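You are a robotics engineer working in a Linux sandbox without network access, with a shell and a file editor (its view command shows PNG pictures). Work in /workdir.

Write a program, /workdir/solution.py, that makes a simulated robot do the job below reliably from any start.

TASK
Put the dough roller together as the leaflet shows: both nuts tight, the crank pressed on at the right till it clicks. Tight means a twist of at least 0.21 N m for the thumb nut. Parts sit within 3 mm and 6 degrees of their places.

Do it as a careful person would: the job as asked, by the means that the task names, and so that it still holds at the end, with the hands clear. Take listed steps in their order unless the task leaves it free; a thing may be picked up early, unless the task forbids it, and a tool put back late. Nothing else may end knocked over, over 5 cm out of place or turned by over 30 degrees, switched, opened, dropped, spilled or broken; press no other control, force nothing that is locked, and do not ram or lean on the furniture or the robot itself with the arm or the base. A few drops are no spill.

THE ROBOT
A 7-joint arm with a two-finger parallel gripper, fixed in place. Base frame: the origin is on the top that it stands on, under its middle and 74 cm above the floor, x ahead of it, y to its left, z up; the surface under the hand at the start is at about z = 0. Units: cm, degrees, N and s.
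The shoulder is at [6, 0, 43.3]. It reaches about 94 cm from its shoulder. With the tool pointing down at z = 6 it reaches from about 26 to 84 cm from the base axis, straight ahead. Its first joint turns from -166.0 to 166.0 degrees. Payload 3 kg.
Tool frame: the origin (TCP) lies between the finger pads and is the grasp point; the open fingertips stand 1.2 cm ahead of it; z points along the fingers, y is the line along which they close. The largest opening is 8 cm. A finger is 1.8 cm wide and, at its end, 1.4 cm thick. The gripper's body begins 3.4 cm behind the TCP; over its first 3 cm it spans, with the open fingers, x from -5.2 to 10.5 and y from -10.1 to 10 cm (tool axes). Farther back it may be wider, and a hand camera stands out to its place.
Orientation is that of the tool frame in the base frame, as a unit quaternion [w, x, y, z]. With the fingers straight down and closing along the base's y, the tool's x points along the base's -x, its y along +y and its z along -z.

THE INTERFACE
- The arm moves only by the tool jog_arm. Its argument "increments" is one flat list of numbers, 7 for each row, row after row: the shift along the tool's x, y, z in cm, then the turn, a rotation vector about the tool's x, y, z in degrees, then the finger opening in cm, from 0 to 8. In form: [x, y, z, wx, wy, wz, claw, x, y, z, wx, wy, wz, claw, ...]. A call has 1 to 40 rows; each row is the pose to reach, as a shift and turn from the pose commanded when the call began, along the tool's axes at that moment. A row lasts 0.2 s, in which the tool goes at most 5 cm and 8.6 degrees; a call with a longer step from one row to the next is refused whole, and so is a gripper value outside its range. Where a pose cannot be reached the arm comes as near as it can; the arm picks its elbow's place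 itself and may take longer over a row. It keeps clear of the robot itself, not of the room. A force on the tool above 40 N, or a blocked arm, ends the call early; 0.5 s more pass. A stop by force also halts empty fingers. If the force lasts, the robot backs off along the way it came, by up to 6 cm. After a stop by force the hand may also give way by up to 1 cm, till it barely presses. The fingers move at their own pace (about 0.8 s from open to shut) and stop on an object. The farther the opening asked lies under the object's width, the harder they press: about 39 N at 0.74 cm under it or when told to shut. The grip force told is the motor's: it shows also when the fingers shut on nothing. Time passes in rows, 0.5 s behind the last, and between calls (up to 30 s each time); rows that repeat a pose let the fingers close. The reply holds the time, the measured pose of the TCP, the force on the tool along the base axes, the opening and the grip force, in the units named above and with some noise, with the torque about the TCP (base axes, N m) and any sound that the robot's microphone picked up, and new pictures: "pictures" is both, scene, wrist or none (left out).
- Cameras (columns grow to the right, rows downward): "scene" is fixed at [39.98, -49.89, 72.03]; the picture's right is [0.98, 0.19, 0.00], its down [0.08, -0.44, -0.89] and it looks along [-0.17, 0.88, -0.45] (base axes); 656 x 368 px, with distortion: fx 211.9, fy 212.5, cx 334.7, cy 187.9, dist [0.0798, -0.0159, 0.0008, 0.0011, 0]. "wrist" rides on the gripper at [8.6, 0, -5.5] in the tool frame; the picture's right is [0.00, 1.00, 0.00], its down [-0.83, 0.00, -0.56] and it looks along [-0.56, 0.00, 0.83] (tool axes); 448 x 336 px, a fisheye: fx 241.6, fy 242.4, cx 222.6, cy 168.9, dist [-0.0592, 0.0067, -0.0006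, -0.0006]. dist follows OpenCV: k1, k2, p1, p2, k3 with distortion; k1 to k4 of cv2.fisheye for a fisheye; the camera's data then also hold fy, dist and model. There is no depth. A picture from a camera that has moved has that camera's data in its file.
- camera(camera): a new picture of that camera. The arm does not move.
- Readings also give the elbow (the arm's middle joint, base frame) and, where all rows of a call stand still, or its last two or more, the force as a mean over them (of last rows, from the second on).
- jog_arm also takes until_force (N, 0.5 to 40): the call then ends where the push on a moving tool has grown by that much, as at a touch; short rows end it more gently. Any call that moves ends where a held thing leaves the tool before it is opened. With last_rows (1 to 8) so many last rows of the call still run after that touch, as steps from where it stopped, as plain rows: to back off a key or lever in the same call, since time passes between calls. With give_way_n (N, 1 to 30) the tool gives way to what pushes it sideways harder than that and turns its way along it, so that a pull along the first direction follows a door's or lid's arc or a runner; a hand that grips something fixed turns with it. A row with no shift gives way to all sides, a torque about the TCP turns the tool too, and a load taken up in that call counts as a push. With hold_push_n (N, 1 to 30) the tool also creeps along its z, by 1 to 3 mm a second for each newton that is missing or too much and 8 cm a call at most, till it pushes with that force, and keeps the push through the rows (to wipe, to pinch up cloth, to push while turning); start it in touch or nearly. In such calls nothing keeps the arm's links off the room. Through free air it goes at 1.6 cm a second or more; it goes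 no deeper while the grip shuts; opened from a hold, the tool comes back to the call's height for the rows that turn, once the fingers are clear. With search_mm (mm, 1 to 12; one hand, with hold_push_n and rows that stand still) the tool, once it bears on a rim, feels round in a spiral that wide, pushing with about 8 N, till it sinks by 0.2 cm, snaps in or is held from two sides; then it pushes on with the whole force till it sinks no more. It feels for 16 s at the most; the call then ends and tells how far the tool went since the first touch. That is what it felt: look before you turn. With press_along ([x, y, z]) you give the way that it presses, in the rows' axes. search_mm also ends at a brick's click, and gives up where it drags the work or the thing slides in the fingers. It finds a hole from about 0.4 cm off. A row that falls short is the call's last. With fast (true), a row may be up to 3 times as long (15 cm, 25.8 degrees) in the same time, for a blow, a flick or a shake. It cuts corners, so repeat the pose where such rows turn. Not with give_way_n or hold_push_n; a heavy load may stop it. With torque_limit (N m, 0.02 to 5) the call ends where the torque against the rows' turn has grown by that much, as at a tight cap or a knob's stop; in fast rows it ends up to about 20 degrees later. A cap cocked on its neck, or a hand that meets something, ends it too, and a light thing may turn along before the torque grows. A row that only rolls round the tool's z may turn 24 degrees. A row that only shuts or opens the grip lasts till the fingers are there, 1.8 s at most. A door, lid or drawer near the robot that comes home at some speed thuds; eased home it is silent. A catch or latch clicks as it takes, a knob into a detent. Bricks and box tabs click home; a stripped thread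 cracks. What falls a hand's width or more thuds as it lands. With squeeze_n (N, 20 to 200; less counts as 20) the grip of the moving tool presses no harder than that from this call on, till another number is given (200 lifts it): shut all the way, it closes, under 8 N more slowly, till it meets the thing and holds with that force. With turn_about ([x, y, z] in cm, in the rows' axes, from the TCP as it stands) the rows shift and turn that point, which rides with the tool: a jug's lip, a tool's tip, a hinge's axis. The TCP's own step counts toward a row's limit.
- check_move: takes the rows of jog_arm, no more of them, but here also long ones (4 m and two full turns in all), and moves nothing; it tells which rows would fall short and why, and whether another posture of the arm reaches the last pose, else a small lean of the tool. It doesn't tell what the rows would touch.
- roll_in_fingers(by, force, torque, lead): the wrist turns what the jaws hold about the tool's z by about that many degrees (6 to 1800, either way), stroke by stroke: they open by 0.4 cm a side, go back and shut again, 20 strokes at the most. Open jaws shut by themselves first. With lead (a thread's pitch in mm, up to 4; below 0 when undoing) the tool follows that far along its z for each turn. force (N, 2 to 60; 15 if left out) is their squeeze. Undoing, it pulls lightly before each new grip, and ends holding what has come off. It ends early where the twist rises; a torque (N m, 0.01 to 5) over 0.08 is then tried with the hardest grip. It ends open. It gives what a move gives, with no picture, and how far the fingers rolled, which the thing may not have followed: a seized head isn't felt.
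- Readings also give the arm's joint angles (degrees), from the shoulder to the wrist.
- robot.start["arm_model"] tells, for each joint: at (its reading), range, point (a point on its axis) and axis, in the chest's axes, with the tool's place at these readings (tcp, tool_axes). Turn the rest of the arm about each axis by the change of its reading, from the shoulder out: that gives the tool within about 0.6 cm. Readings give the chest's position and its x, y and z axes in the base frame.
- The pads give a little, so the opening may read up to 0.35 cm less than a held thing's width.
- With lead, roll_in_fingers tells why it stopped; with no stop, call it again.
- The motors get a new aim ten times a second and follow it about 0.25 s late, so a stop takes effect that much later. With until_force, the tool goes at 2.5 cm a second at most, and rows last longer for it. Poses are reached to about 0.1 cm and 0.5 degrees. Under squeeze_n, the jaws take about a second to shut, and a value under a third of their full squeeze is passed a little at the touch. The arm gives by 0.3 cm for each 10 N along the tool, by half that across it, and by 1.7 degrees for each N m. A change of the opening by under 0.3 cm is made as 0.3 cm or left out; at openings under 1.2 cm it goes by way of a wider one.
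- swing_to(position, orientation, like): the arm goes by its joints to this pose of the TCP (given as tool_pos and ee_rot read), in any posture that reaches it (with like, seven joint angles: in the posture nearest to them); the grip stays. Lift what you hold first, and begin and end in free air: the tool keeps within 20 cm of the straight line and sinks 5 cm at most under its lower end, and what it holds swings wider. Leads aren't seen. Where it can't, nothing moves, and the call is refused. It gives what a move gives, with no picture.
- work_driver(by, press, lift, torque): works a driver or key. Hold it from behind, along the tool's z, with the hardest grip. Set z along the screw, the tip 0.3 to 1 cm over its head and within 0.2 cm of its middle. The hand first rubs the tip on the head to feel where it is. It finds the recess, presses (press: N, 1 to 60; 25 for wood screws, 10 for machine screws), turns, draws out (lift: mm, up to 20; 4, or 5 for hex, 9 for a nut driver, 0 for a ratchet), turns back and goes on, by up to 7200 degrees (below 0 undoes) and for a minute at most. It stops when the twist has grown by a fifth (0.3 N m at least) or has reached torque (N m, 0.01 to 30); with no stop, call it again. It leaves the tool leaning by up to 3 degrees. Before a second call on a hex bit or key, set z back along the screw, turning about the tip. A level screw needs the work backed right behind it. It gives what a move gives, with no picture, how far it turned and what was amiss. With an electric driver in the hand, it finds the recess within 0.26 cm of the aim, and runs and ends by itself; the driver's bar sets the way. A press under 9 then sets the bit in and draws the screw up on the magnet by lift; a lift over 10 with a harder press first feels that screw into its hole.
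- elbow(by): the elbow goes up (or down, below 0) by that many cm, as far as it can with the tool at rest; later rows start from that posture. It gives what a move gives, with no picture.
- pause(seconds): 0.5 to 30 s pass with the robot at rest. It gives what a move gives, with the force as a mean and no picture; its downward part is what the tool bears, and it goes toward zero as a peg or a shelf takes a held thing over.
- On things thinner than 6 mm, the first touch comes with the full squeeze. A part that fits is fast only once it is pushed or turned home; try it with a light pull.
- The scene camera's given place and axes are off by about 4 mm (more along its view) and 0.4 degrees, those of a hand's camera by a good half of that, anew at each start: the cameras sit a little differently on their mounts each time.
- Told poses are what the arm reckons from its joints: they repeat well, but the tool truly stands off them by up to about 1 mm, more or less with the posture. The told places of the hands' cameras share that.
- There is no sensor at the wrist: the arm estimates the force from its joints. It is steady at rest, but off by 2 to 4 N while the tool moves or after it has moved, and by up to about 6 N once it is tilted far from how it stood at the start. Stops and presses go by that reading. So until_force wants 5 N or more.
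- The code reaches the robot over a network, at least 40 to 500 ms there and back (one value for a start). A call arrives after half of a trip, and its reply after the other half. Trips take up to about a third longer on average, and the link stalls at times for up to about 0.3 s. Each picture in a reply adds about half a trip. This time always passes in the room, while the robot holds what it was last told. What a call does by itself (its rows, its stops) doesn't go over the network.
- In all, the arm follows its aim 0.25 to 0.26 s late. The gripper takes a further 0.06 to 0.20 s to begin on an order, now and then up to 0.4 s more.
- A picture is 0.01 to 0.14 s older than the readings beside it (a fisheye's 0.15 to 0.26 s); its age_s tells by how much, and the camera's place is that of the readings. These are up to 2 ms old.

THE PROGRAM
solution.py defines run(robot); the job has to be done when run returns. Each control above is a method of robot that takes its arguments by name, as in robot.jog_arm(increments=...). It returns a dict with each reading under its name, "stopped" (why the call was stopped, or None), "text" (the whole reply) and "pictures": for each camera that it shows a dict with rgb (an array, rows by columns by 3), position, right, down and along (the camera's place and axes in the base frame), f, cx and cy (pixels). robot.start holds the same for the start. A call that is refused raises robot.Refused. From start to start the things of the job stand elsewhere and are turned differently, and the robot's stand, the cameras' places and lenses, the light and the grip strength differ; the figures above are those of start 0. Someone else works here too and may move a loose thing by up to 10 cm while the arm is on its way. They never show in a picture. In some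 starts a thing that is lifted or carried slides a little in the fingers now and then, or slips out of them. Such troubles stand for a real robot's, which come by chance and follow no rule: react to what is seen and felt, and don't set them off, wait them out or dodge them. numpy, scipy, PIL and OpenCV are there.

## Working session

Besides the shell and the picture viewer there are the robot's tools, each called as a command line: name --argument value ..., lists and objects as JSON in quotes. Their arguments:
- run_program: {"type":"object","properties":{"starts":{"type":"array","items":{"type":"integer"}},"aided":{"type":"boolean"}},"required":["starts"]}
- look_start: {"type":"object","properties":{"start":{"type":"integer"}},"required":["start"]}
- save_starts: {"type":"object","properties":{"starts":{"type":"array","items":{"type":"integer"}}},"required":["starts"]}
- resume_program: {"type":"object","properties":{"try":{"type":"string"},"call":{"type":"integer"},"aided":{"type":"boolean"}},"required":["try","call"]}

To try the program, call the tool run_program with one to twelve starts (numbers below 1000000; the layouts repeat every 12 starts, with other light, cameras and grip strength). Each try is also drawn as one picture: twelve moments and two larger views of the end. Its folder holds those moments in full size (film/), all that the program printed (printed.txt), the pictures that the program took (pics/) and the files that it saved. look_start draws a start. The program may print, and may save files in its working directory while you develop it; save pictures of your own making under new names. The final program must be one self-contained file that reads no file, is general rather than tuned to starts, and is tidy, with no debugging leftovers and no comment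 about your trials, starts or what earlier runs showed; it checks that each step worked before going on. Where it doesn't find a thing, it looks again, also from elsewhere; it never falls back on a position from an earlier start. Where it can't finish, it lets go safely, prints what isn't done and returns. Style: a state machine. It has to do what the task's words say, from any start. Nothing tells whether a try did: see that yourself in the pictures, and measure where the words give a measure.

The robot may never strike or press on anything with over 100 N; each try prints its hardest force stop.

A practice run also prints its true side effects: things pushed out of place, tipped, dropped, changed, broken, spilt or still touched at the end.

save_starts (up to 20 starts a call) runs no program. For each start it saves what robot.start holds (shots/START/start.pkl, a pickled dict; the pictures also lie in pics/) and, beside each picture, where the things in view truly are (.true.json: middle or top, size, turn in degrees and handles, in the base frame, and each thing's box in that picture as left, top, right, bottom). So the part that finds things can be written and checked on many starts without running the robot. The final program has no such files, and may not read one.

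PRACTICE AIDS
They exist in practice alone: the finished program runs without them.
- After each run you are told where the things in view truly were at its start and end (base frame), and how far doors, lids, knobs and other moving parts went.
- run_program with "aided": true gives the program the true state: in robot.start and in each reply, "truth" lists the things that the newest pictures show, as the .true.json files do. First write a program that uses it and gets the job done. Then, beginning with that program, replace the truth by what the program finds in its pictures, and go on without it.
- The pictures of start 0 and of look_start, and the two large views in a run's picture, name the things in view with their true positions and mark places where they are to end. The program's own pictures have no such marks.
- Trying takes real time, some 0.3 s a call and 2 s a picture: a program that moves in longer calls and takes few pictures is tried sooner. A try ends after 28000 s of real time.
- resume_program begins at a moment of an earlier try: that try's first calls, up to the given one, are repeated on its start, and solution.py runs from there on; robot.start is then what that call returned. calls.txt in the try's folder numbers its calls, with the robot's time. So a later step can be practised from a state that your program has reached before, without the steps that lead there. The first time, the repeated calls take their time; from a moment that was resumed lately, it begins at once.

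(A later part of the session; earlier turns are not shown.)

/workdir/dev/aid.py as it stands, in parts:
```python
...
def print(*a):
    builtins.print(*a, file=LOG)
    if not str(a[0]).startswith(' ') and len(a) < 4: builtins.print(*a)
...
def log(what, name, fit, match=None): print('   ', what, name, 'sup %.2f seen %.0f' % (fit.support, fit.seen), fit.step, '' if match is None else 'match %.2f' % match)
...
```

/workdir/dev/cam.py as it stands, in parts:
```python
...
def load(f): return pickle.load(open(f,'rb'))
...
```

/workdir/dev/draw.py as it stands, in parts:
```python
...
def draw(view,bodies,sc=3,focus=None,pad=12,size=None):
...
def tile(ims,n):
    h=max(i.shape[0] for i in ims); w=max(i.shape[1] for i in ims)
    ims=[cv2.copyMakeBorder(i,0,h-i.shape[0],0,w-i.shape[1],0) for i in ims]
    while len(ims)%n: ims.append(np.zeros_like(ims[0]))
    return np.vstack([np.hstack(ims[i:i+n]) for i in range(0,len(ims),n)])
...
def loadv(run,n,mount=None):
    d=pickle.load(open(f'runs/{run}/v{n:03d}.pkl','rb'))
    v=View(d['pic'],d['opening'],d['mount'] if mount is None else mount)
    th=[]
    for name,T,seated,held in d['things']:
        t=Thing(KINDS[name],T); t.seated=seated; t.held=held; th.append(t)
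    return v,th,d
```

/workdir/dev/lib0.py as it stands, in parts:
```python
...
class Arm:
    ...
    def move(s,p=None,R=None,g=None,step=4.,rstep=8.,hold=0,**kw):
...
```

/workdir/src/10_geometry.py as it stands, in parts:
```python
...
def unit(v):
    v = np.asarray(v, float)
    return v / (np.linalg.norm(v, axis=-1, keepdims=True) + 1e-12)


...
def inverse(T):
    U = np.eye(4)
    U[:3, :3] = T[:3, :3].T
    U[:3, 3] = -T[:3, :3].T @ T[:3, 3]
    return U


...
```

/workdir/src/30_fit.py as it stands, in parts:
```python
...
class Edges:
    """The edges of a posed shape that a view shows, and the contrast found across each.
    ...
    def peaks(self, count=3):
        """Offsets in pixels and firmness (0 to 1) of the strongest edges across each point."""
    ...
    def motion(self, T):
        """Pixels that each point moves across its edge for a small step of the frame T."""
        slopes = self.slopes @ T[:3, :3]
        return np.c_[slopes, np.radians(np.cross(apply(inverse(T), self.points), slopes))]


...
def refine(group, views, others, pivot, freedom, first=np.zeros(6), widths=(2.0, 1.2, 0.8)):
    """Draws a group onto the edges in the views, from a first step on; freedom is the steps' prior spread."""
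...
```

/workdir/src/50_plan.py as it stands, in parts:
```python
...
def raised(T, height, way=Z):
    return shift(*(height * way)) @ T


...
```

```bash
cd /workdir && cat dev/draw.py | head -60; cat > tmp/ms.py <<'E'
import glob,sys
for f in sorted(glob.glob('src/[1-5]*.py')): exec(open(f).read())
exec(open('dev/draw.py').read())
sc=float(sys.argv[1]); n=int(sys.argv[2]); ims=[]
for a in sys.argv[3:]:
    run,k=a.split(':'); v,th,d=loadv(run if '_' in run else '032_start'+run,int(k.rstrip('rh')))
    ims.append(draw(v,[] if k.endswith('r') else [t.body for t,e in zip(th,d['things']) if e[3] or not k.endswith('h')],sc))
cv2.imwrite('tmp/a.png',tile(ims,n))
E
python tmp/ms.py 1.4 3 13:42h 13:43h 13:44h 18:26h 18:28h 18:29h 22:31h 23:54h 17:58h
```

```text
import pickle
def q2T(p,q):
    T=shift(*p); T[:3,:3]=Rotation.from_quat([q[1],q[2],q[3],q[0]]).as_matrix(); return T
def loadview(f,mount=None,opening=8.):
    p=pickle.load(open(f,'rb')); return View(p,q2T(p['tool_pos'],p['ee_rot']),opening,mount)
def planar(x,y,yaw,z=0): return shift(x,y,z)@turn(Z,yaw)
def draw(view,bodies,sc=3,focus=None,pad=12,size=None):
    im=view.rgb[...,::-1]
    im=(255*np.clip(im/np.percentile(im,99),0,1)**.75).astype(np.uint8)
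    es=[Edges(view,s,T,bodies[:i]+bodies[i+1:],2) for i,(s,T) in enumerate(bodies)]
    x0=y0=0
    if focus is not None and len(es[focus].pixels):
        px=es[focus].pixels; x0,y0=np.maximum(px.min(0)-pad,0).astype(int); x1,y1=(px.max(0)+pad).astype(int); im=im[y0:y1,x0:x1]
    if size: sc=min(size[0]/im.shape[1],size[1]/im.shape[0])
    im=cv2.resize(im,None,fx=sc,fy=sc,interpolation=cv2.INTER_CUBIC)
    for e in es:
        for p,c in zip(e.pixels,e.contrast):
            cv2.circle(im,(int(((p[0]-x0+.5)*sc-.5)*16),int(((p[1]-y0+.5)*sc-.5)*16)),14,(0,255,0) if c else (255,0,255),-1,cv2.LINE_AA,4)
    return im
def tile(ims,n):
    h=max(i.shape[0] for i in ims); w=max(i.shape[1] for i in ims)
    ims=[cv2.copyMakeBorder(i,0,h-i.shape[0],0,w-i.shape[1],0) for i in ims]
    while len(ims)%n: ims.append(np.zeros_like(ims[0]))
    return np.vstack([np.hstack(ims[i:i+n]) for i in range(0,len(ims),n)])
def survey(i):
    import glob
    d=pickle.load(open(sorted(glob.glob(f'runs/00[89]_start{i}/survey.pkl'))[0],'rb'))
    vs=[View(p,8.,np.eye(4)) for p in d['views']]
    return d,vs
def truth_bodies(things):
    out=[]
    for t in things:
        n=t['name']; x,y,z=t['centre']; a=t['yaw']
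        if n=='plain roller': T=planar(x,y,a+90,2.33)
        elif n=='drive roller': T=planar(x,y,a+90,2.33)@shift(-1.0)
        elif n=='roller crank': T=planar(x,y,a-90,1.09)@shift(-2.46,-2.75)
        else: T=planar(x,y,a)
        out.append((n,T))
    return out
LEAF={0:(43.2,43.5,4),3:(60.5,-13,-49),4:(61.4,-10,-43),5:(59.8,33.9,7),7:(65,-19.5,-36),8:(61,-11,-48),9:(7.5,60.8,46),10:(61.6,-13.8,-43),11:(49.9,32.2,2),1:(66.6,-17.2,-49),2:(67.2,-24.7,-47),6:(69.8,-22.8,-34)}
KN={'roller base':BASE,'bearing block':BLOCK,'plain roller':PLAIN,'drive roller':DRIVE,'dough shelf':SHELF,'top block':TOP,'tie bar':BAR,'thumb nut':NUT,'roller crank':CRANK,'roller rest':REST,'roller leaflet':LEAFLET}
def truth_things(things,layout=None):
    out=[Thing(KN[n],T) for n,T in truth_bodies(things) if n!='roller leaflet']
    if layout is not None: out.append(Thing(LEAFLET,planar(*LEAF[layout])@shift(0,-10.3,0)@turn(X,54)))
    return out
KINDS={k.name:k for k in (BASE,BLOCK,PLAIN,DRIVE,SHELF,TOP,BAR,NUT,CRANK,REST,LEAFLET,STAND)}
def loadv(run,n,mount=None):
    d=pickle.load(open(f'runs/{run}/v{n:03d}.pkl','rb'))
    v=View(d['pic'],d['opening'],d['mount'] if mount is None else mount)
    th=[]
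    for name,T,seated,held in d['things']:
        t=Thing(KINDS[name],T); t.seated=seated; t.held=held; th.append(t)
    return v,th,d
```

View /workdir/tmp/a.png

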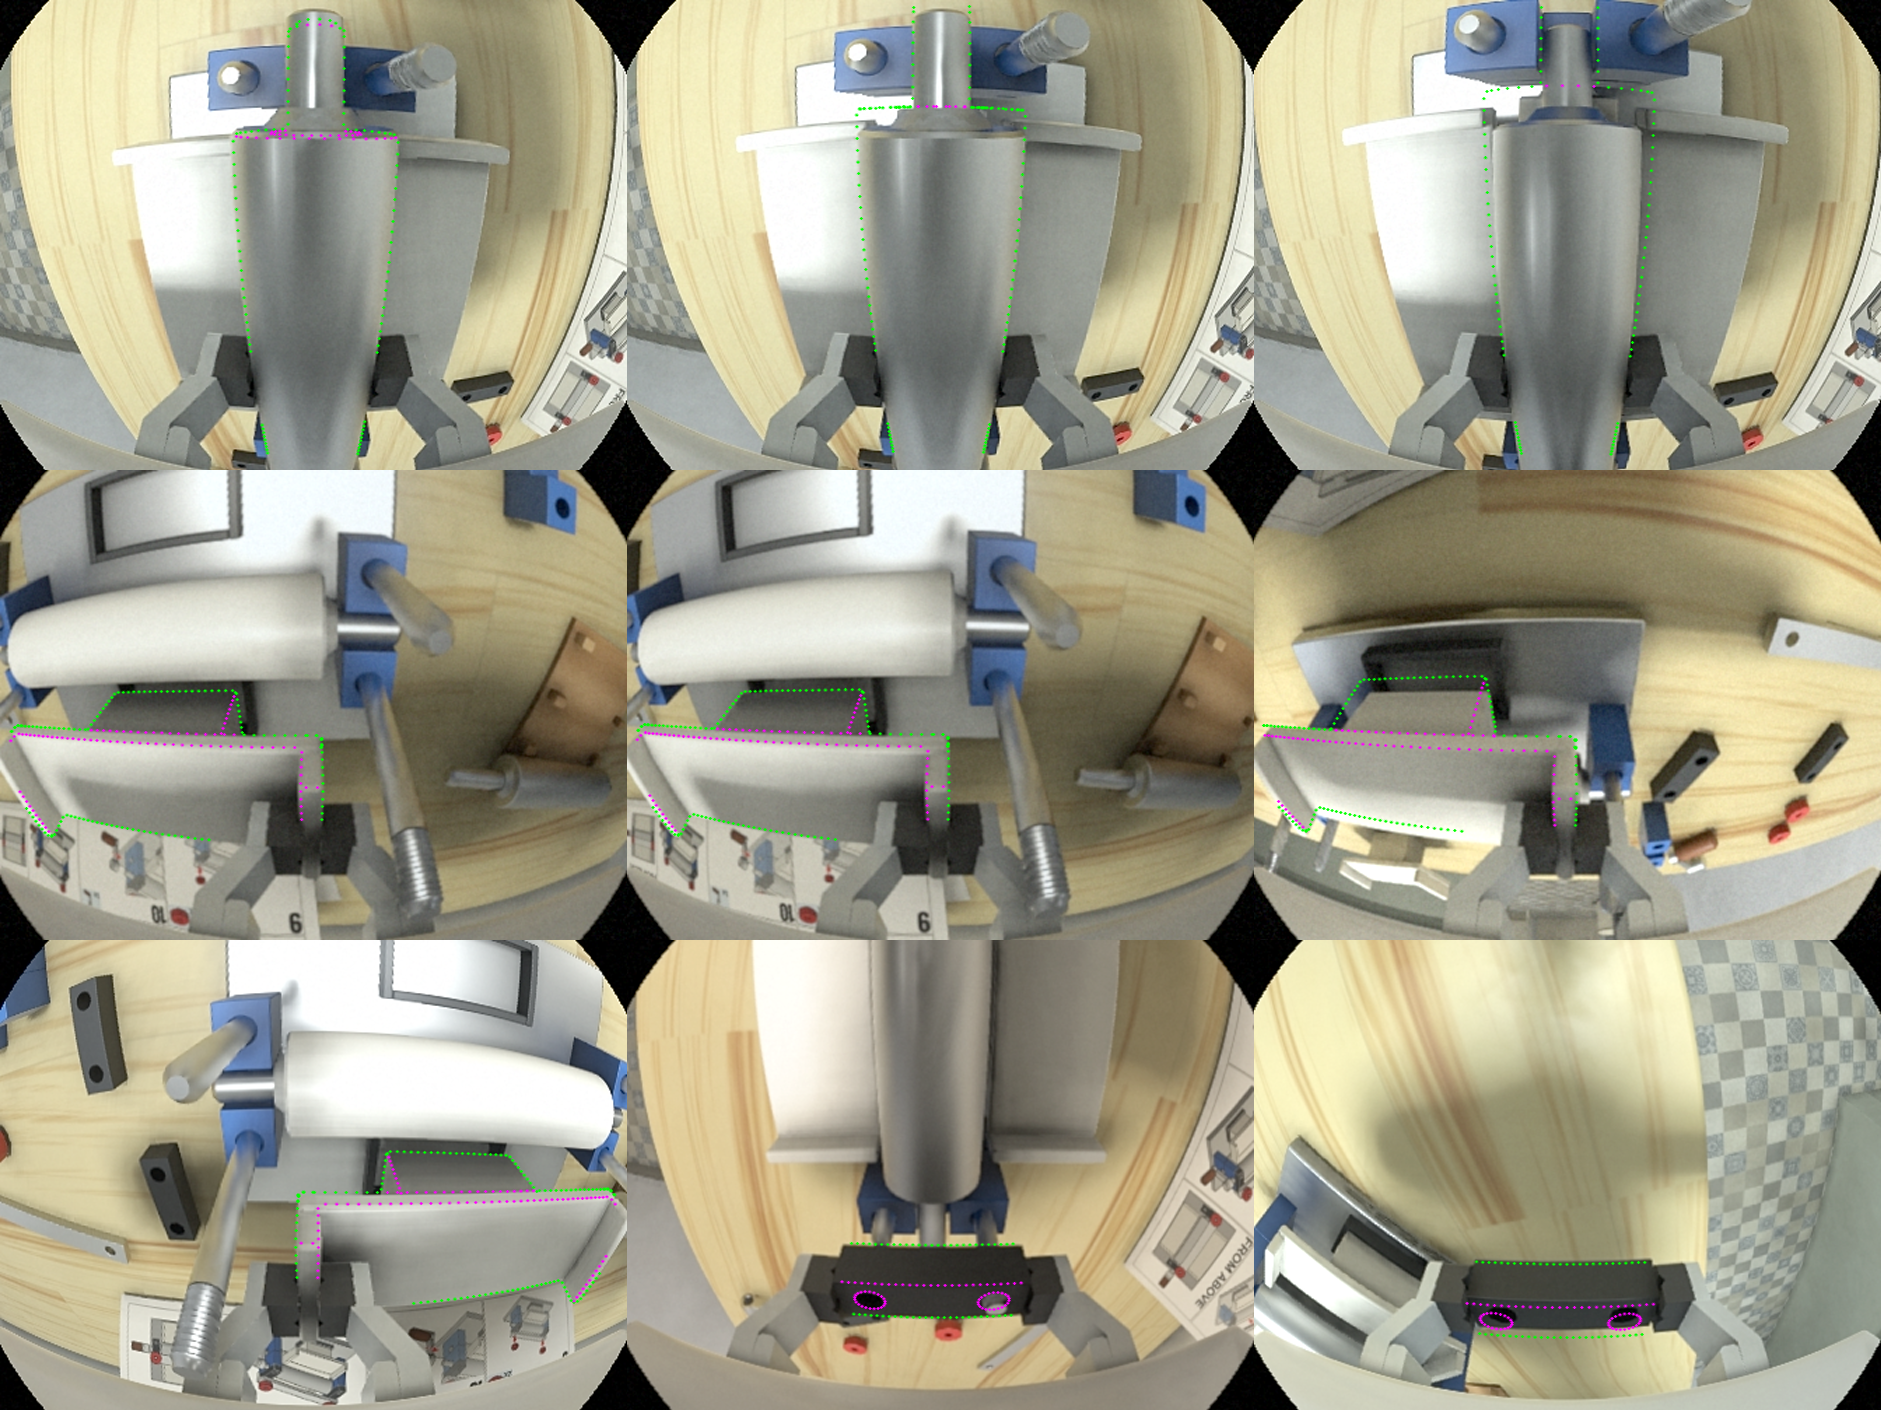

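```bash
cd /workdir && python tmp/ms.py 1.05 4 14:24h 15:57h 12:35h 12:26h 16:45h 16:81h 20:21h 23:74h 23:84h 23:63h 17:28h 12:30h
```

```text
(no output)
```

View /workdir/tmp/a.png

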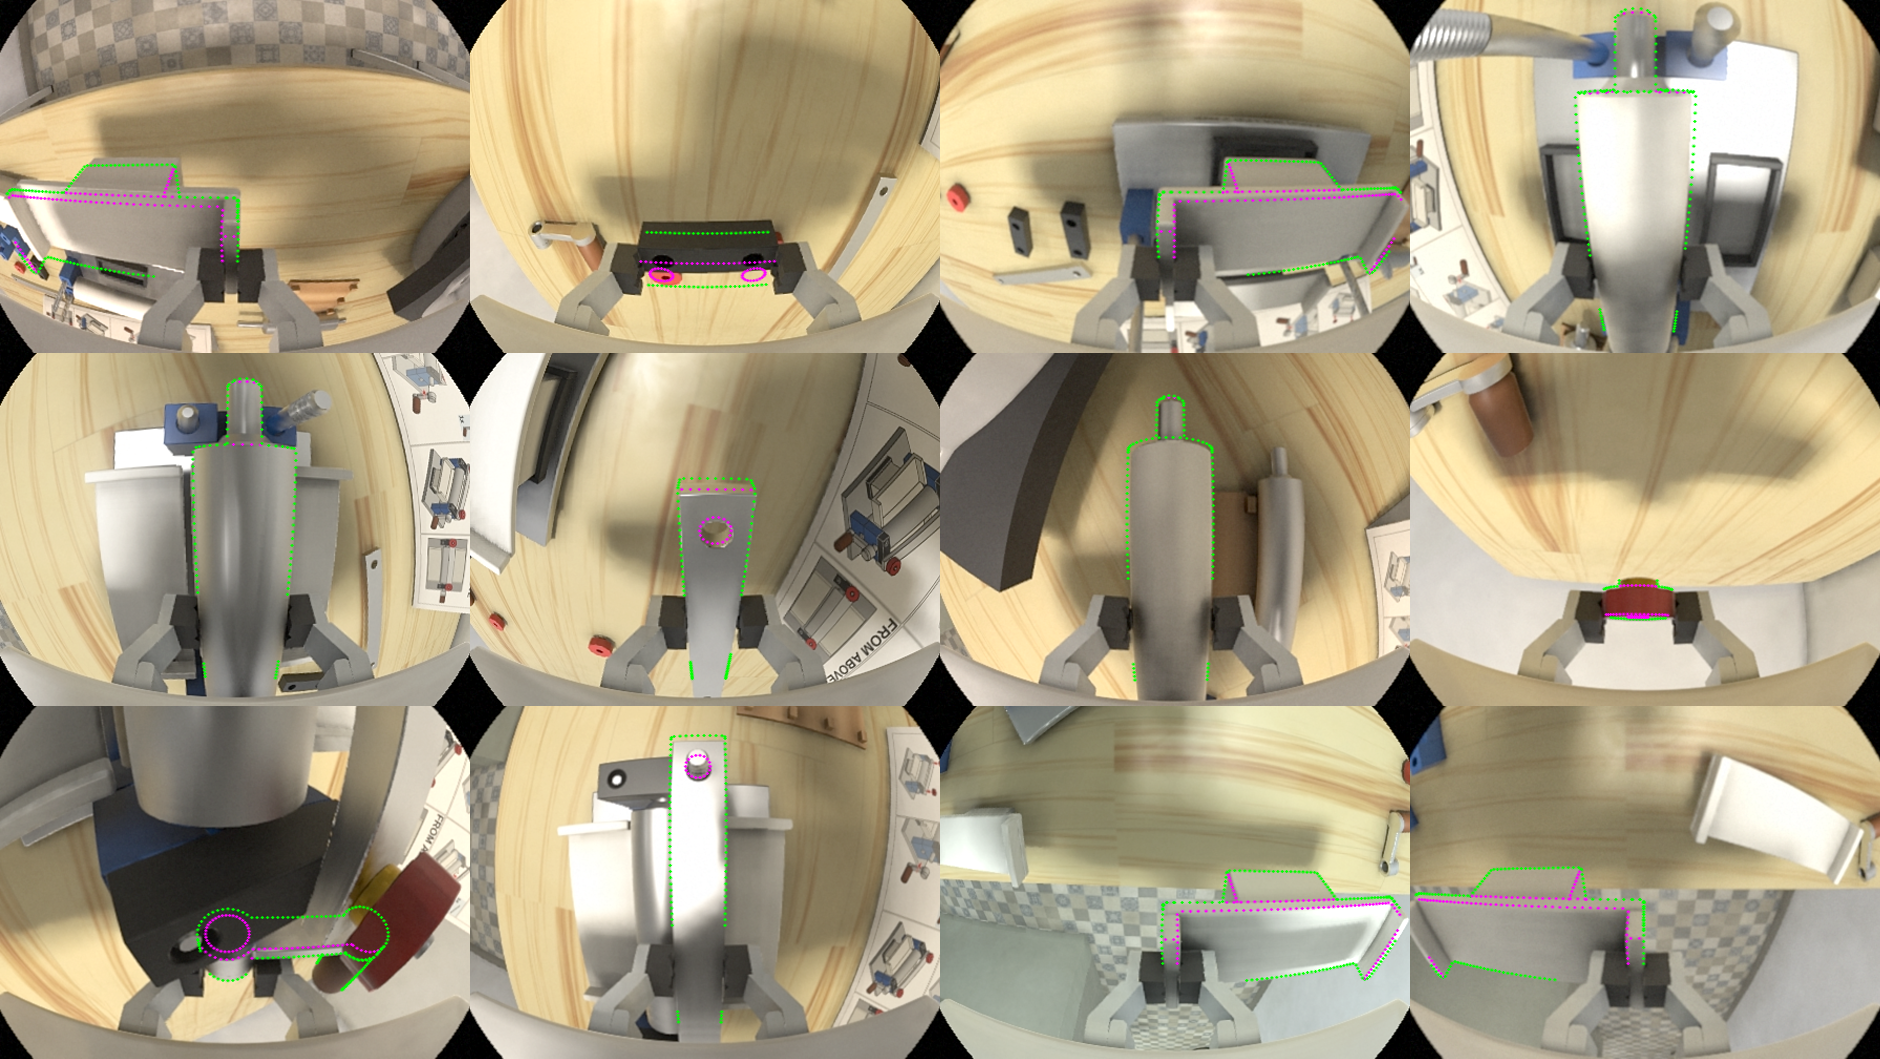

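```bash
cd /workdir && cat > tmp/hd.py <<'E'
# data set of held looks with their nominal in-hand pose
import glob,sys,re,pickle
for f in sorted(glob.glob('src/[1-5]*.py')): exec(open(f).read())
exec(open('dev/draw.py').read())
np.set_printoptions(precision=2,suppress=True,linewidth=170)
REAL={('032_start14',24):0.76,('032_start15',57):0.79,('032_start17',58):0.77}
def episodes(run):
    look=0; fresh=False; out=[]; ins=False
    for l in open(f'runs/{run}/log.txt'):
        m=re.match(r'\s+look (\d+)',l)
        if m: look=int(m[1])
        if l.startswith('    width'): fresh=True; ins=False
        if l.startswith('    insert') or l.startswith('Trouble'): ins=True
        if l.startswith('    held') and not ins: out.append((look,fresh)); fresh=False
    nominal=None
    for look,fresh in out:
        v,th,d=loadv(run,look); t=[t for t in th if t.held][0]
        if fresh: nominal=inverse(v.tool)@t.pose
        if (run,look) in REAL: nominal=inverse(v.tool)@raised(v.tool@nominal,-REAL[run,look])
        yield look,v,t,v.tool@nominal,[x.body for x in th if x is not t]
E
cat > tmp/h1.py <<'E'
exec(open('tmp/hd.py').read())
def measure(shape,pose,view,others):
    e=Edges(view,shape,pose,others,3.6); off,firm=e.peaks()
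    found=(firm*(np.abs(off)<1.0)).max(1,initial=0)
    along=np.abs(e.motion(view.tool)[:,:3]@unit(-view.tool[2,:3]*(1,0,1)))
    return np.c_[e.length,e.contrast,found,along,(firm*(np.abs(off)>1.5)).max(1,initial=0)].astype(np.float32)
res=[]
for s in map(int,sys.argv[2:]):
    run=f'032_start{s}'
    for look,v,t,pose,others in episodes(run):
        down=unit(-v.tool[2,:3]*(1,0,1)); rows=[]
        for k in np.arange(-1.6,1.61,0.4):
            fit=refine([(t.kind.shape,pose)],[v],others,v.tool,[0.12,0.1,0.15,0.6,0.8,0.5],np.r_[k*down,0,0,0])
            rows.append((k,fit.step,fit.support,fit.seen,measure(t.kind.shape,fit.move@pose,v,others)))
        res.append((s,look,t.kind.name,down,rows))
pickle.dump(res,open(sys.argv[1],'wb'))
E
time (OMP_NUM_THREADS=1 python tmp/h1.py tmp/h1a.pkl 12 13 14 15 16 17 & OMP_NUM_THREADS=1 python tmp/h1.py tmp/h1b.pkl 18 19 20 21 22 23; wait)
cat > tmp/h2.py <<'E'
import pickle,numpy as np
np.set_printoptions(precision=2,suppress=True,linewidth=170)
res=pickle.load(open('tmp/h1a.pkl','rb'))+pickle.load(open('tmp/h1b.pkl','rb'))
def sc(m,mode):
    L,c,f,a,o=m.T
    if mode==0: w=L*c
    if mode==1: w=L*np.where(c,1,0.4)
    if mode==2: w=L
    if mode==3: w=L*np.where(c,1,0.5)*np.clip(a/8,0.2,1)
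    return w@f/(w.sum()+5)
for mode in range(4):
    print('mode',mode)
    for name in sorted({r[2] for r in res}):
        mar=[];own=[];ids=[]
        for s,look,n,down,rows in res:
            if n!=name: continue
            v=np.array([sc(r[4],mode) for r in rows]); d=np.array([r[1][:3]@down for r in rows])
            far=np.abs(d-d[4])>0.25
            mar.append(v[4]-v[far].max()); own.append(v[4]); ids.append((s,look))
        print('  %-14s'%name,len(mar),'own',np.percentile(own,[0,10,50]),'margin',np.percentile(mar,[0,5,20,50]),ids[int(np.argmin(mar))])
for name in sorted({r[2] for r in res}):
    S=np.array([r[4][4][1] for r in res if r[2]==name]); print('%-14s'%name,S.mean(0),S.std(0),np.abs(S).max(0))
E
python tmp/h2.py
```

```text
mode 0
  bearing block  90 own [0.66 0.77 0.89] margin [0.03 0.06 0.18 0.42] (14, 16)
  crank          22 own [0.53 0.62 0.72] margin [0.32 0.35 0.4  0.5 ] (21, 77)
  dough shelf    54 own [0.27 0.46 0.67] margin [0.02 0.07 0.12 0.3 ] (18, 30)
  drive roller   27 own [0.43 0.49 0.62] margin [-0.02  0.    0.1   0.19] (16, 45)
  plain roller   33 own [0.58 0.61 0.71] margin [0.05 0.07 0.19 0.25] (20, 22)
  thumb nut      39 own [0.69 0.75 0.8 ] margin [0.28 0.44 0.47 0.58] (21, 69)
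  tie bar        18 own [0.65 0.72 0.8 ] margin [0.01 0.02 0.04 0.1 ] (15, 62)
  top block      44 own [0.11 0.66 0.89] margin [-0.01  0.04  0.38  0.61] (17, 54)
mode 1
  bearing block  90 own [0.69 0.79 0.87] margin [0.11 0.15 0.22 0.44] (17, 13)
  crank          22 own [0.57 0.64 0.71] margin [0.36 0.36 0.38 0.49] (13, 77)
  dough shelf    54 own [0.27 0.52 0.62] margin [0.12 0.14 0.19 0.27] (21, 29)
  drive roller   27 own [0.43 0.49 0.6 ] margin [-0.04  0.03  0.1   0.17] (16, 45)
  plain roller   33 own [0.56 0.59 0.66] margin [0.05 0.07 0.16 0.24] (20, 22)
  thumb nut      39 own [0.64 0.7  0.79] margin [0.29 0.38 0.48 0.56] (21, 69)
  tie bar        18 own [0.61 0.68 0.79] margin [0.01 0.01 0.04 0.11] (15, 62)
  top block      44 own [0.11 0.67 0.83] margin [-0.04 -0.    0.39  0.59] (17, 58)
mode 2
  bearing block  90 own [0.7  0.78 0.86] margin [0.12 0.19 0.28 0.46] (17, 13)
  crank          22 own [0.55 0.64 0.72] margin [0.27 0.31 0.37 0.47] (23, 85)
  dough shelf    54 own [0.28 0.49 0.59] margin [0.12 0.13 0.2  0.27] (21, 29)
  drive roller   27 own [0.44 0.49 0.59] margin [-0.05  0.05  0.09  0.15] (16, 45)
  plain roller   33 own [0.52 0.54 0.62] margin [0.04 0.07 0.13 0.2 ] (20, 22)
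  thumb nut      39 own [0.6  0.65 0.78] margin [0.23 0.29 0.36 0.51] (15, 77)
  tie bar        18 own [0.51 0.65 0.78] margin [-0.06 -0.01  0.03  0.11] (19, 69)
  top block      44 own [0.1  0.68 0.8 ] margin [-0.12 -0.    0.43  0.52] (17, 59)
mode 3
  bearing block  90 own [0.73 0.82 0.85] margin [0.16 0.17 0.27 0.53] (14, 16)
  crank          22 own [0.57 0.64 0.71] margin [0.36 0.36 0.39 0.49] (17, 85)
  dough shelf    54 own [0.29 0.51 0.61] margin [0.12 0.16 0.24 0.32] (12, 30)
  drive roller   27 own [0.38 0.45 0.59] margin [-0.04 -0.    0.1   0.19] (16, 45)
  plain roller   33 own [0.55 0.6  0.68] margin [0.04 0.08 0.22 0.28] (20, 22)
  thumb nut      39 own [0.62 0.67 0.78] margin [0.33 0.34 0.44 0.52] (23, 75)
  tie bar        18 own [0.53 0.67 0.75] margin [-0.    0.01  0.03  0.11] (13, 56)
  top block      44 own [0.11 0.63 0.82] margin [-0.06 -0.01  0.42  0.57] (17, 59)
bearing block  [ 0.01  0.03 -0.06  0.07  0.01 -0.06] [0.04 0.02 0.05 0.13 0.13 0.1 ] [0.09 0.07 0.16 0.4  0.33 0.31]
crank          [ 0.04  0.04 -0.11 -0.11 -0.07  0.01] [0.04 0.02 0.07 0.12 0.1  0.06] [0.09 0.09 0.2  0.36 0.21 0.15]
dough shelf    [ 0.    0.03 -0.03 -0.1  -0.05  0.03] [0.03 0.02 0.06 0.27 0.18 0.12] [0.06 0.08 0.27 1.14 0.47 0.38]
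drive roller   [ 0.09  0.03 -0.1  -0.01  0.06  0.01] [0.04 0.02 0.05 0.06 0.3  0.15] [0.16 0.06 0.21 0.14 0.69 0.27]
plain roller   [ 0.03  0.04 -0.04 -0.   -0.03 -0.  ] [0.09 0.02 0.14 0.06 0.34 0.15] [0.21 0.06 0.36 0.14 0.97 0.27]
thumb nut      [ 0.    0.04 -0.07 -0.02  0.06  0.  ] [0.02 0.02 0.06 0.04 0.28 0.01] [0.05 0.08 0.15 0.12 0.94 0.06]
tie bar        [-0.01  0.03  0.04  0.01 -0.18 -0.02] [0.06 0.02 0.06 0.06 0.24 0.13] [0.13 0.06 0.17 0.15 0.7  0.26]
top block      [-0.04  0.03 -0.05  0.03  0.06 -0.03] [0.03 0.02 0.06 0.11 0.12 0.06] [0.1  0.06 0.18 0.45 0.46 0.27]
real	0m26.347s
user	0m52.044s
sys	0m0.165s
```

```bash
cd /workdir && grep -n -A1 "look 6[7-9]\|look 7[0-2]" runs/032_start19/log.txt | cut -c1-120 | grep -v "^--"; awk '$1>=292 && $1<=304' runs/032_start19/moves.txt | cut -c1-175; python tmp/ms.py 1.4 3 19:69 19:71 19:72 19:73 19:78 19:80r
```

```text
227:    look 67 t=633
228-    locate tie bar sup 0.83 seen 186 [ 0.01 -0.    0.    0.    0.    0.09] match 0.78
230:    look 68 t=643
231-    held tie bar sup 0.84 seen 128 [-0.09  0.05  0.08  0.08 -0.44 -0.16] match -0.44
232:    look 69 t=653
233-    held tie bar sup 0.77 seen 80 [-0.06 -0.01  0.02 -0.05 -0.64  0.09] match -0.64
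236:    look 70 t=659
237-    held tie bar sup 0.80 seen 74 [-0.02  0.    0.02 -0.   -0.59 -0.01] match -0.59
240:    look 71 t=669
241-    verify tie bar sup 0.87 seen 127 [ 0.06 -0.05  0.28  0.07 -0.6   0.07] 
243:    look 72 t=679
244-    locate thumb nut sup 0.83 seen 55 [ 0.08 -0.03 -0.    0.   -0.    0.  ] match 0.78
292 t=638.5 jog_arm {} [ 69.84 -51.14   1.82] F [-0.8 -0.8  0.7] T [ 0.01  0.25 -0.12] w 2.11 33.7  
293 t=642.2 jog_arm {'until_force': 14} [ 69.79 -51.16   8.71] F [-0.1 -0.3 -0.1] T [-0.15  0.23 -0.23] w 2.11 34.0  
294 t=643.0 jog_arm {'pictures': 'wrist'} [ 69.85 -51.07   8.75] F [-0.5 -1.4  0.2] T [ 0.04  0.23 -0.11] w 2.11 33.6  
295 t=645.4 jog_arm {} [ 69.67 -51.18  20.03] F [-1.1 -1.   0.4] T [ 0.07  0.24 -0.1 ] w 2.11 33.7  
296 t=650.1 swing_to {} [ 45.32 -35.32  20.1 ] F [ 0.6  1.2 -2. ] T [-0.35  0.12 -0.11] w 2.11 33.9  
297 t=652.6 jog_arm {'until_force': 10} [ 45.29 -35.3   15.87] F [-0.9  2.4 -2.3] T [-0.37  0.2  -0.14] w 2.11 34.0  
298 t=653.4 jog_arm {'pictures': 'wrist'} [ 45.29 -35.31  15.89] F [-0.8  2.7 -2.2] T [-0.4   0.2  -0.13] w 2.11 34.4  
299 t=655.1 jog_arm {'until_force': 10} [ 45.39 -35.23  15.87] F [-1.   2.6 -2.3] T [-0.37  0.12 -0.11] w 2.11 34.0  
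300 t=658.5 jog_arm {'until_force': 7} [ 45.38 -35.31  13.13] F [ 0.8  0.2 -2.6] T [-0.33  0.12 -0.2 ] w 2.11 34.1  stopped in row 14: the force on the tool changed by as much
301 t=659.3 jog_arm {'pictures': 'wrist'} [ 45.37 -35.31  13.14] F [ 2.3 -1.1 -2.8] T [-0.32  0.14 -0.19] w 2.11 34.1  
302 t=663.4 jog_arm {'hold_push_n': 10, 'search_mm': 4, 'press_along': [-0.3870987104712932, 0.0006702748126731772, 0.9220380355945939]} [ 45.54 -35.36  12.42] F [-0.4  0.8  1
303 t=664.6 jog_arm {'until_force': 7} [ 45.56 -35.38  12.42] F [-0.5  0.6  0.1] T [-0.35  0.12 -0.07] w 2.11 33.7  stopped in row 2: the force on the tool changed by as much 
304 t=665.9 jog_arm {} [ 45.55 -35.38  12.41] F [-0.3  0.6 -0.9] T [-0.3   0.19 -0.07] w 2.81 0.0  
```

View /workdir/tmp/a.png

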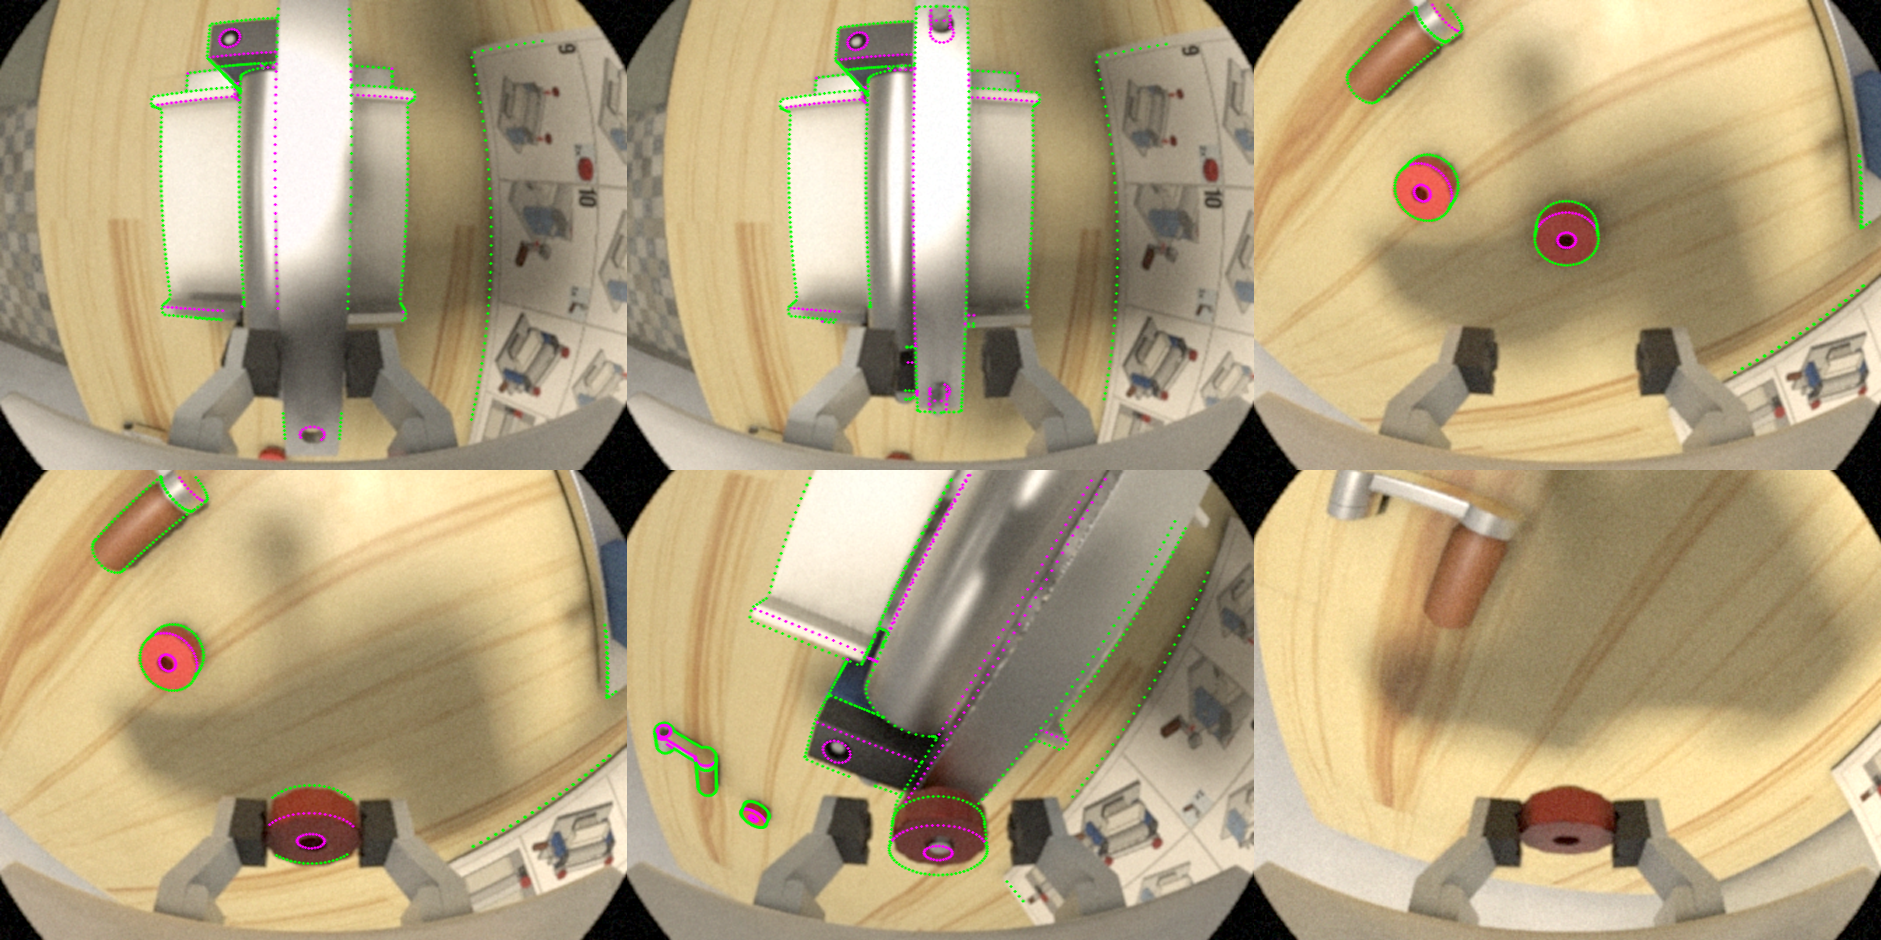

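```bash
cd /workdir && ls runs/032_start19/film/; python - <<'E'
import cv2,glob
fs=sorted(glob.glob('runs/032_start19/film/*'))
for f in fs[-3:]: print(f,cv2.imread(f).shape)
im=cv2.imread('runs/032_start19/film.png'); print(im.shape)
E
grep -h "^tie bar\|insert\|felt\|verify tie\|held tie" runs/032_start{13,14,15,16,17,21,22,23}/log.txt | awk '/^tie bar/{p=1} p{print} /verify tie/{p=0}' | cut -c1-110 | grep -v "^tie bar fin r\(69\|87\)"; python tmp/ms.py 2 2 19:81r 19:84r 19:86r 19:93r
```

```text
00_0s.png
01_40s.png
02_94s.png
03_147s.png
04_215s.png
05_331s.png
06_463s.png
07_715s.png
08_913s.png
09_1155s.png
10_1466s.png
11_1652s.png
runs/032_start19/film/09_1155s.png (400, 640, 3)
runs/032_start19/film/10_1466s.png (400, 640, 3)
runs/032_start19/film/11_1652s.png (400, 640, 3)
(1000, 1280, 3)
    held tie bar sup 0.84 seen 125 [-0.    0.03  0.01  0.06 -0.21 -0.07] match -0.21
    held tie bar sup 0.90 seen 88 [-0.03 -0.02  0.01 -0.14 -0.02  0.11] match -0.02
    insert False [-0.   -0.   -0.11] [-2.5  0.   7.6]
    verify tie bar sup 0.93 seen 109 [ 0.05  0.09 -0.1  -0.13 -0.33  0.36] 
    held tie bar sup 0.87 seen 109 [ 0.12  0.03 -0.01 -0.04 -0.05  0.1 ] match -0.05
    held tie bar sup 0.81 seen 72 [ 0.05 -0.   -0.05  0.01  0.26  0.01] match 0.26
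    insert True [ 0.01 -0.02  2.53] [0.8 1.4 2. ]
    held tie bar sup 0.82 seen 70 [ 0.04 -0.01 -0.01 -0.01  0.    0.04] match 0.00
    felt [-0.09  0.23 -0.12] [1.3 0.1 1.8] stopped in row 10: it sank and bears again, or is held from two sid
    insert False [-0.08  0.22 -0.12] [0.8 0.1 3.3]
    verify tie bar sup 0.79 seen 97 [-0.04 -0.   -0.15 -0.02  0.82 -0.08] 
    held tie bar sup 0.90 seen 123 [-0.01  0.04  0.16  0.14 -0.64 -0.19] match -0.64
    held tie bar sup 0.81 seen 84 [ 0.02 -0.02  0.06 -0.07 -0.56  0.09] match -0.56
    insert True [-0.01 -0.02  2.36] [ 0.6  2.9 -0.4]
    held tie bar sup 0.82 seen 83 [-0.01  0.    0.04  0.04 -0.4  -0.04] match -0.40
    felt [-0.02 -0.01  0.61] [ 0.6  3.9 -0.9] stopped in row 10: it sank and bears again, or is held from two 
    insert True [-0.02 -0.01  0.61] [0.5 3.6 0. ]
    held tie bar sup 0.85 seen 76 [-0.03  0.01  0.01  0.01  0.17 -0.02] match 0.17
    felt [-0.03  0.13 -0.25] [ 0.8  3.4 -1. ] stopped in row 10: it sank and bears again, or is held from two 
    insert False [-0.01  0.11 -0.24] [ 1.3  3.3 -2. ]
    verify tie bar sup 0.90 seen 111 [ 0.02  0.09 -0.16 -0.11 -0.64 -0.05] 
tie bar fin r73 w 2.2 [ 0.   -0.    1.45] lean 0 cam+0 short 0.0 cost 0.5 0.1 0.1
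    held tie bar sup 0.76 seen 87 [-0.42  0.02 -0.07  0.12  0.62  0.23] match 0.62
    held tie bar sup 0.88 seen 61 [ 0.3   0.01  0.07 -0.01 -1.02  0.06] match -1.02
    insert True [-0.01 -0.03 -0.05] [ 0.7 -2.7  0.6]
    verify tie bar sup 0.75 seen 102 [ 0.02  0.   -0.1  -0.01 -0.36  0.22] 
tie bar fin r79 w 2.2 [0.   0.   1.45] lean 0 cam+0 short 0.0 cost 0.5 0.0 0.1
    held tie bar sup 0.88 seen 111 [ 0.05  0.05  0.05 -0.04 -0.53  0.05] match -0.53
    held tie bar sup 0.75 seen 69 [-0.02  0.    0.01 -0.02  0.11  0.  ] match 0.11
    insert False [ 0.04  0.01 -0.16] [-0.5  0.6  3.3]
    verify tie bar sup 0.83 seen 119 [-0.    0.01 -0.15 -0.   -0.43  0.2 ] 
tie bar fin r84 w 2.2 [-0.   -0.    1.69] lean 22 cam+1 short 0.0 cost 1.0 0.0 0.1
    held tie bar sup 0.87 seen 126 [ 0.08  0.07  0.03 -0.01  0.04  0.01] match 0.04
    held tie bar sup 0.78 seen 89 [ 0.02 -0.02  0.   -0.04 -0.57  0.1 ] match -0.57
    insert True [ 0.    0.04 -0.11] [0.3 1.2 2.8]
    verify tie bar sup 0.88 seen 117 [-0.03  0.01 -0.09  0.    0.49  0.11] 
tie bar fin r83 w 2.2 [-0.    0.    1.59] lean 12 cam+1 short 0.0 cost 0.7 0.0 0.1
    held tie bar sup 0.85 seen 113 [ 0.06  0.02  0.02  0.02 -0.28 -0.13] match -0.28
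    held tie bar sup 0.83 seen 71 [ 0.02 -0.01 -0.   -0.03 -0.14  0.05] match -0.14
    insert True [ 0.02  0.02 -0.06] [ 0.4 -0.5  3.7]
    verify tie bar sup 0.79 seen 127 [-0.05 -0.01 -0.05  0.01  0.57 -0.02] 
    held tie bar sup 0.86 seen 119 [ 0.09  0.04  0.11  0.08 -0.26 -0.14] match -0.26
    held tie bar sup 0.79 seen 83 [ 0.04 -0.02  0.02 -0.02 -0.79  0.05] match -0.79
    insert True [-0.02  0.04  0.46] [0.4 3.1 1.2]
    held tie bar sup 0.81 seen 76 [-0.04  0.01  0.09  0.05 -2.59 -0.07] match -2.59
    felt [-0.04  0.01 -0.19] [0.6 4.6 1. ] stopped in row 10: it sank and bears again, or is held from two sid
    insert False [-0.02  0.01 -0.2 ] [0.2 3.9 3.7]
    verify tie bar sup 0.84 seen 107 [ 0.04  0.03 -0.06 -0.03  0.32  0.3 ] 
```

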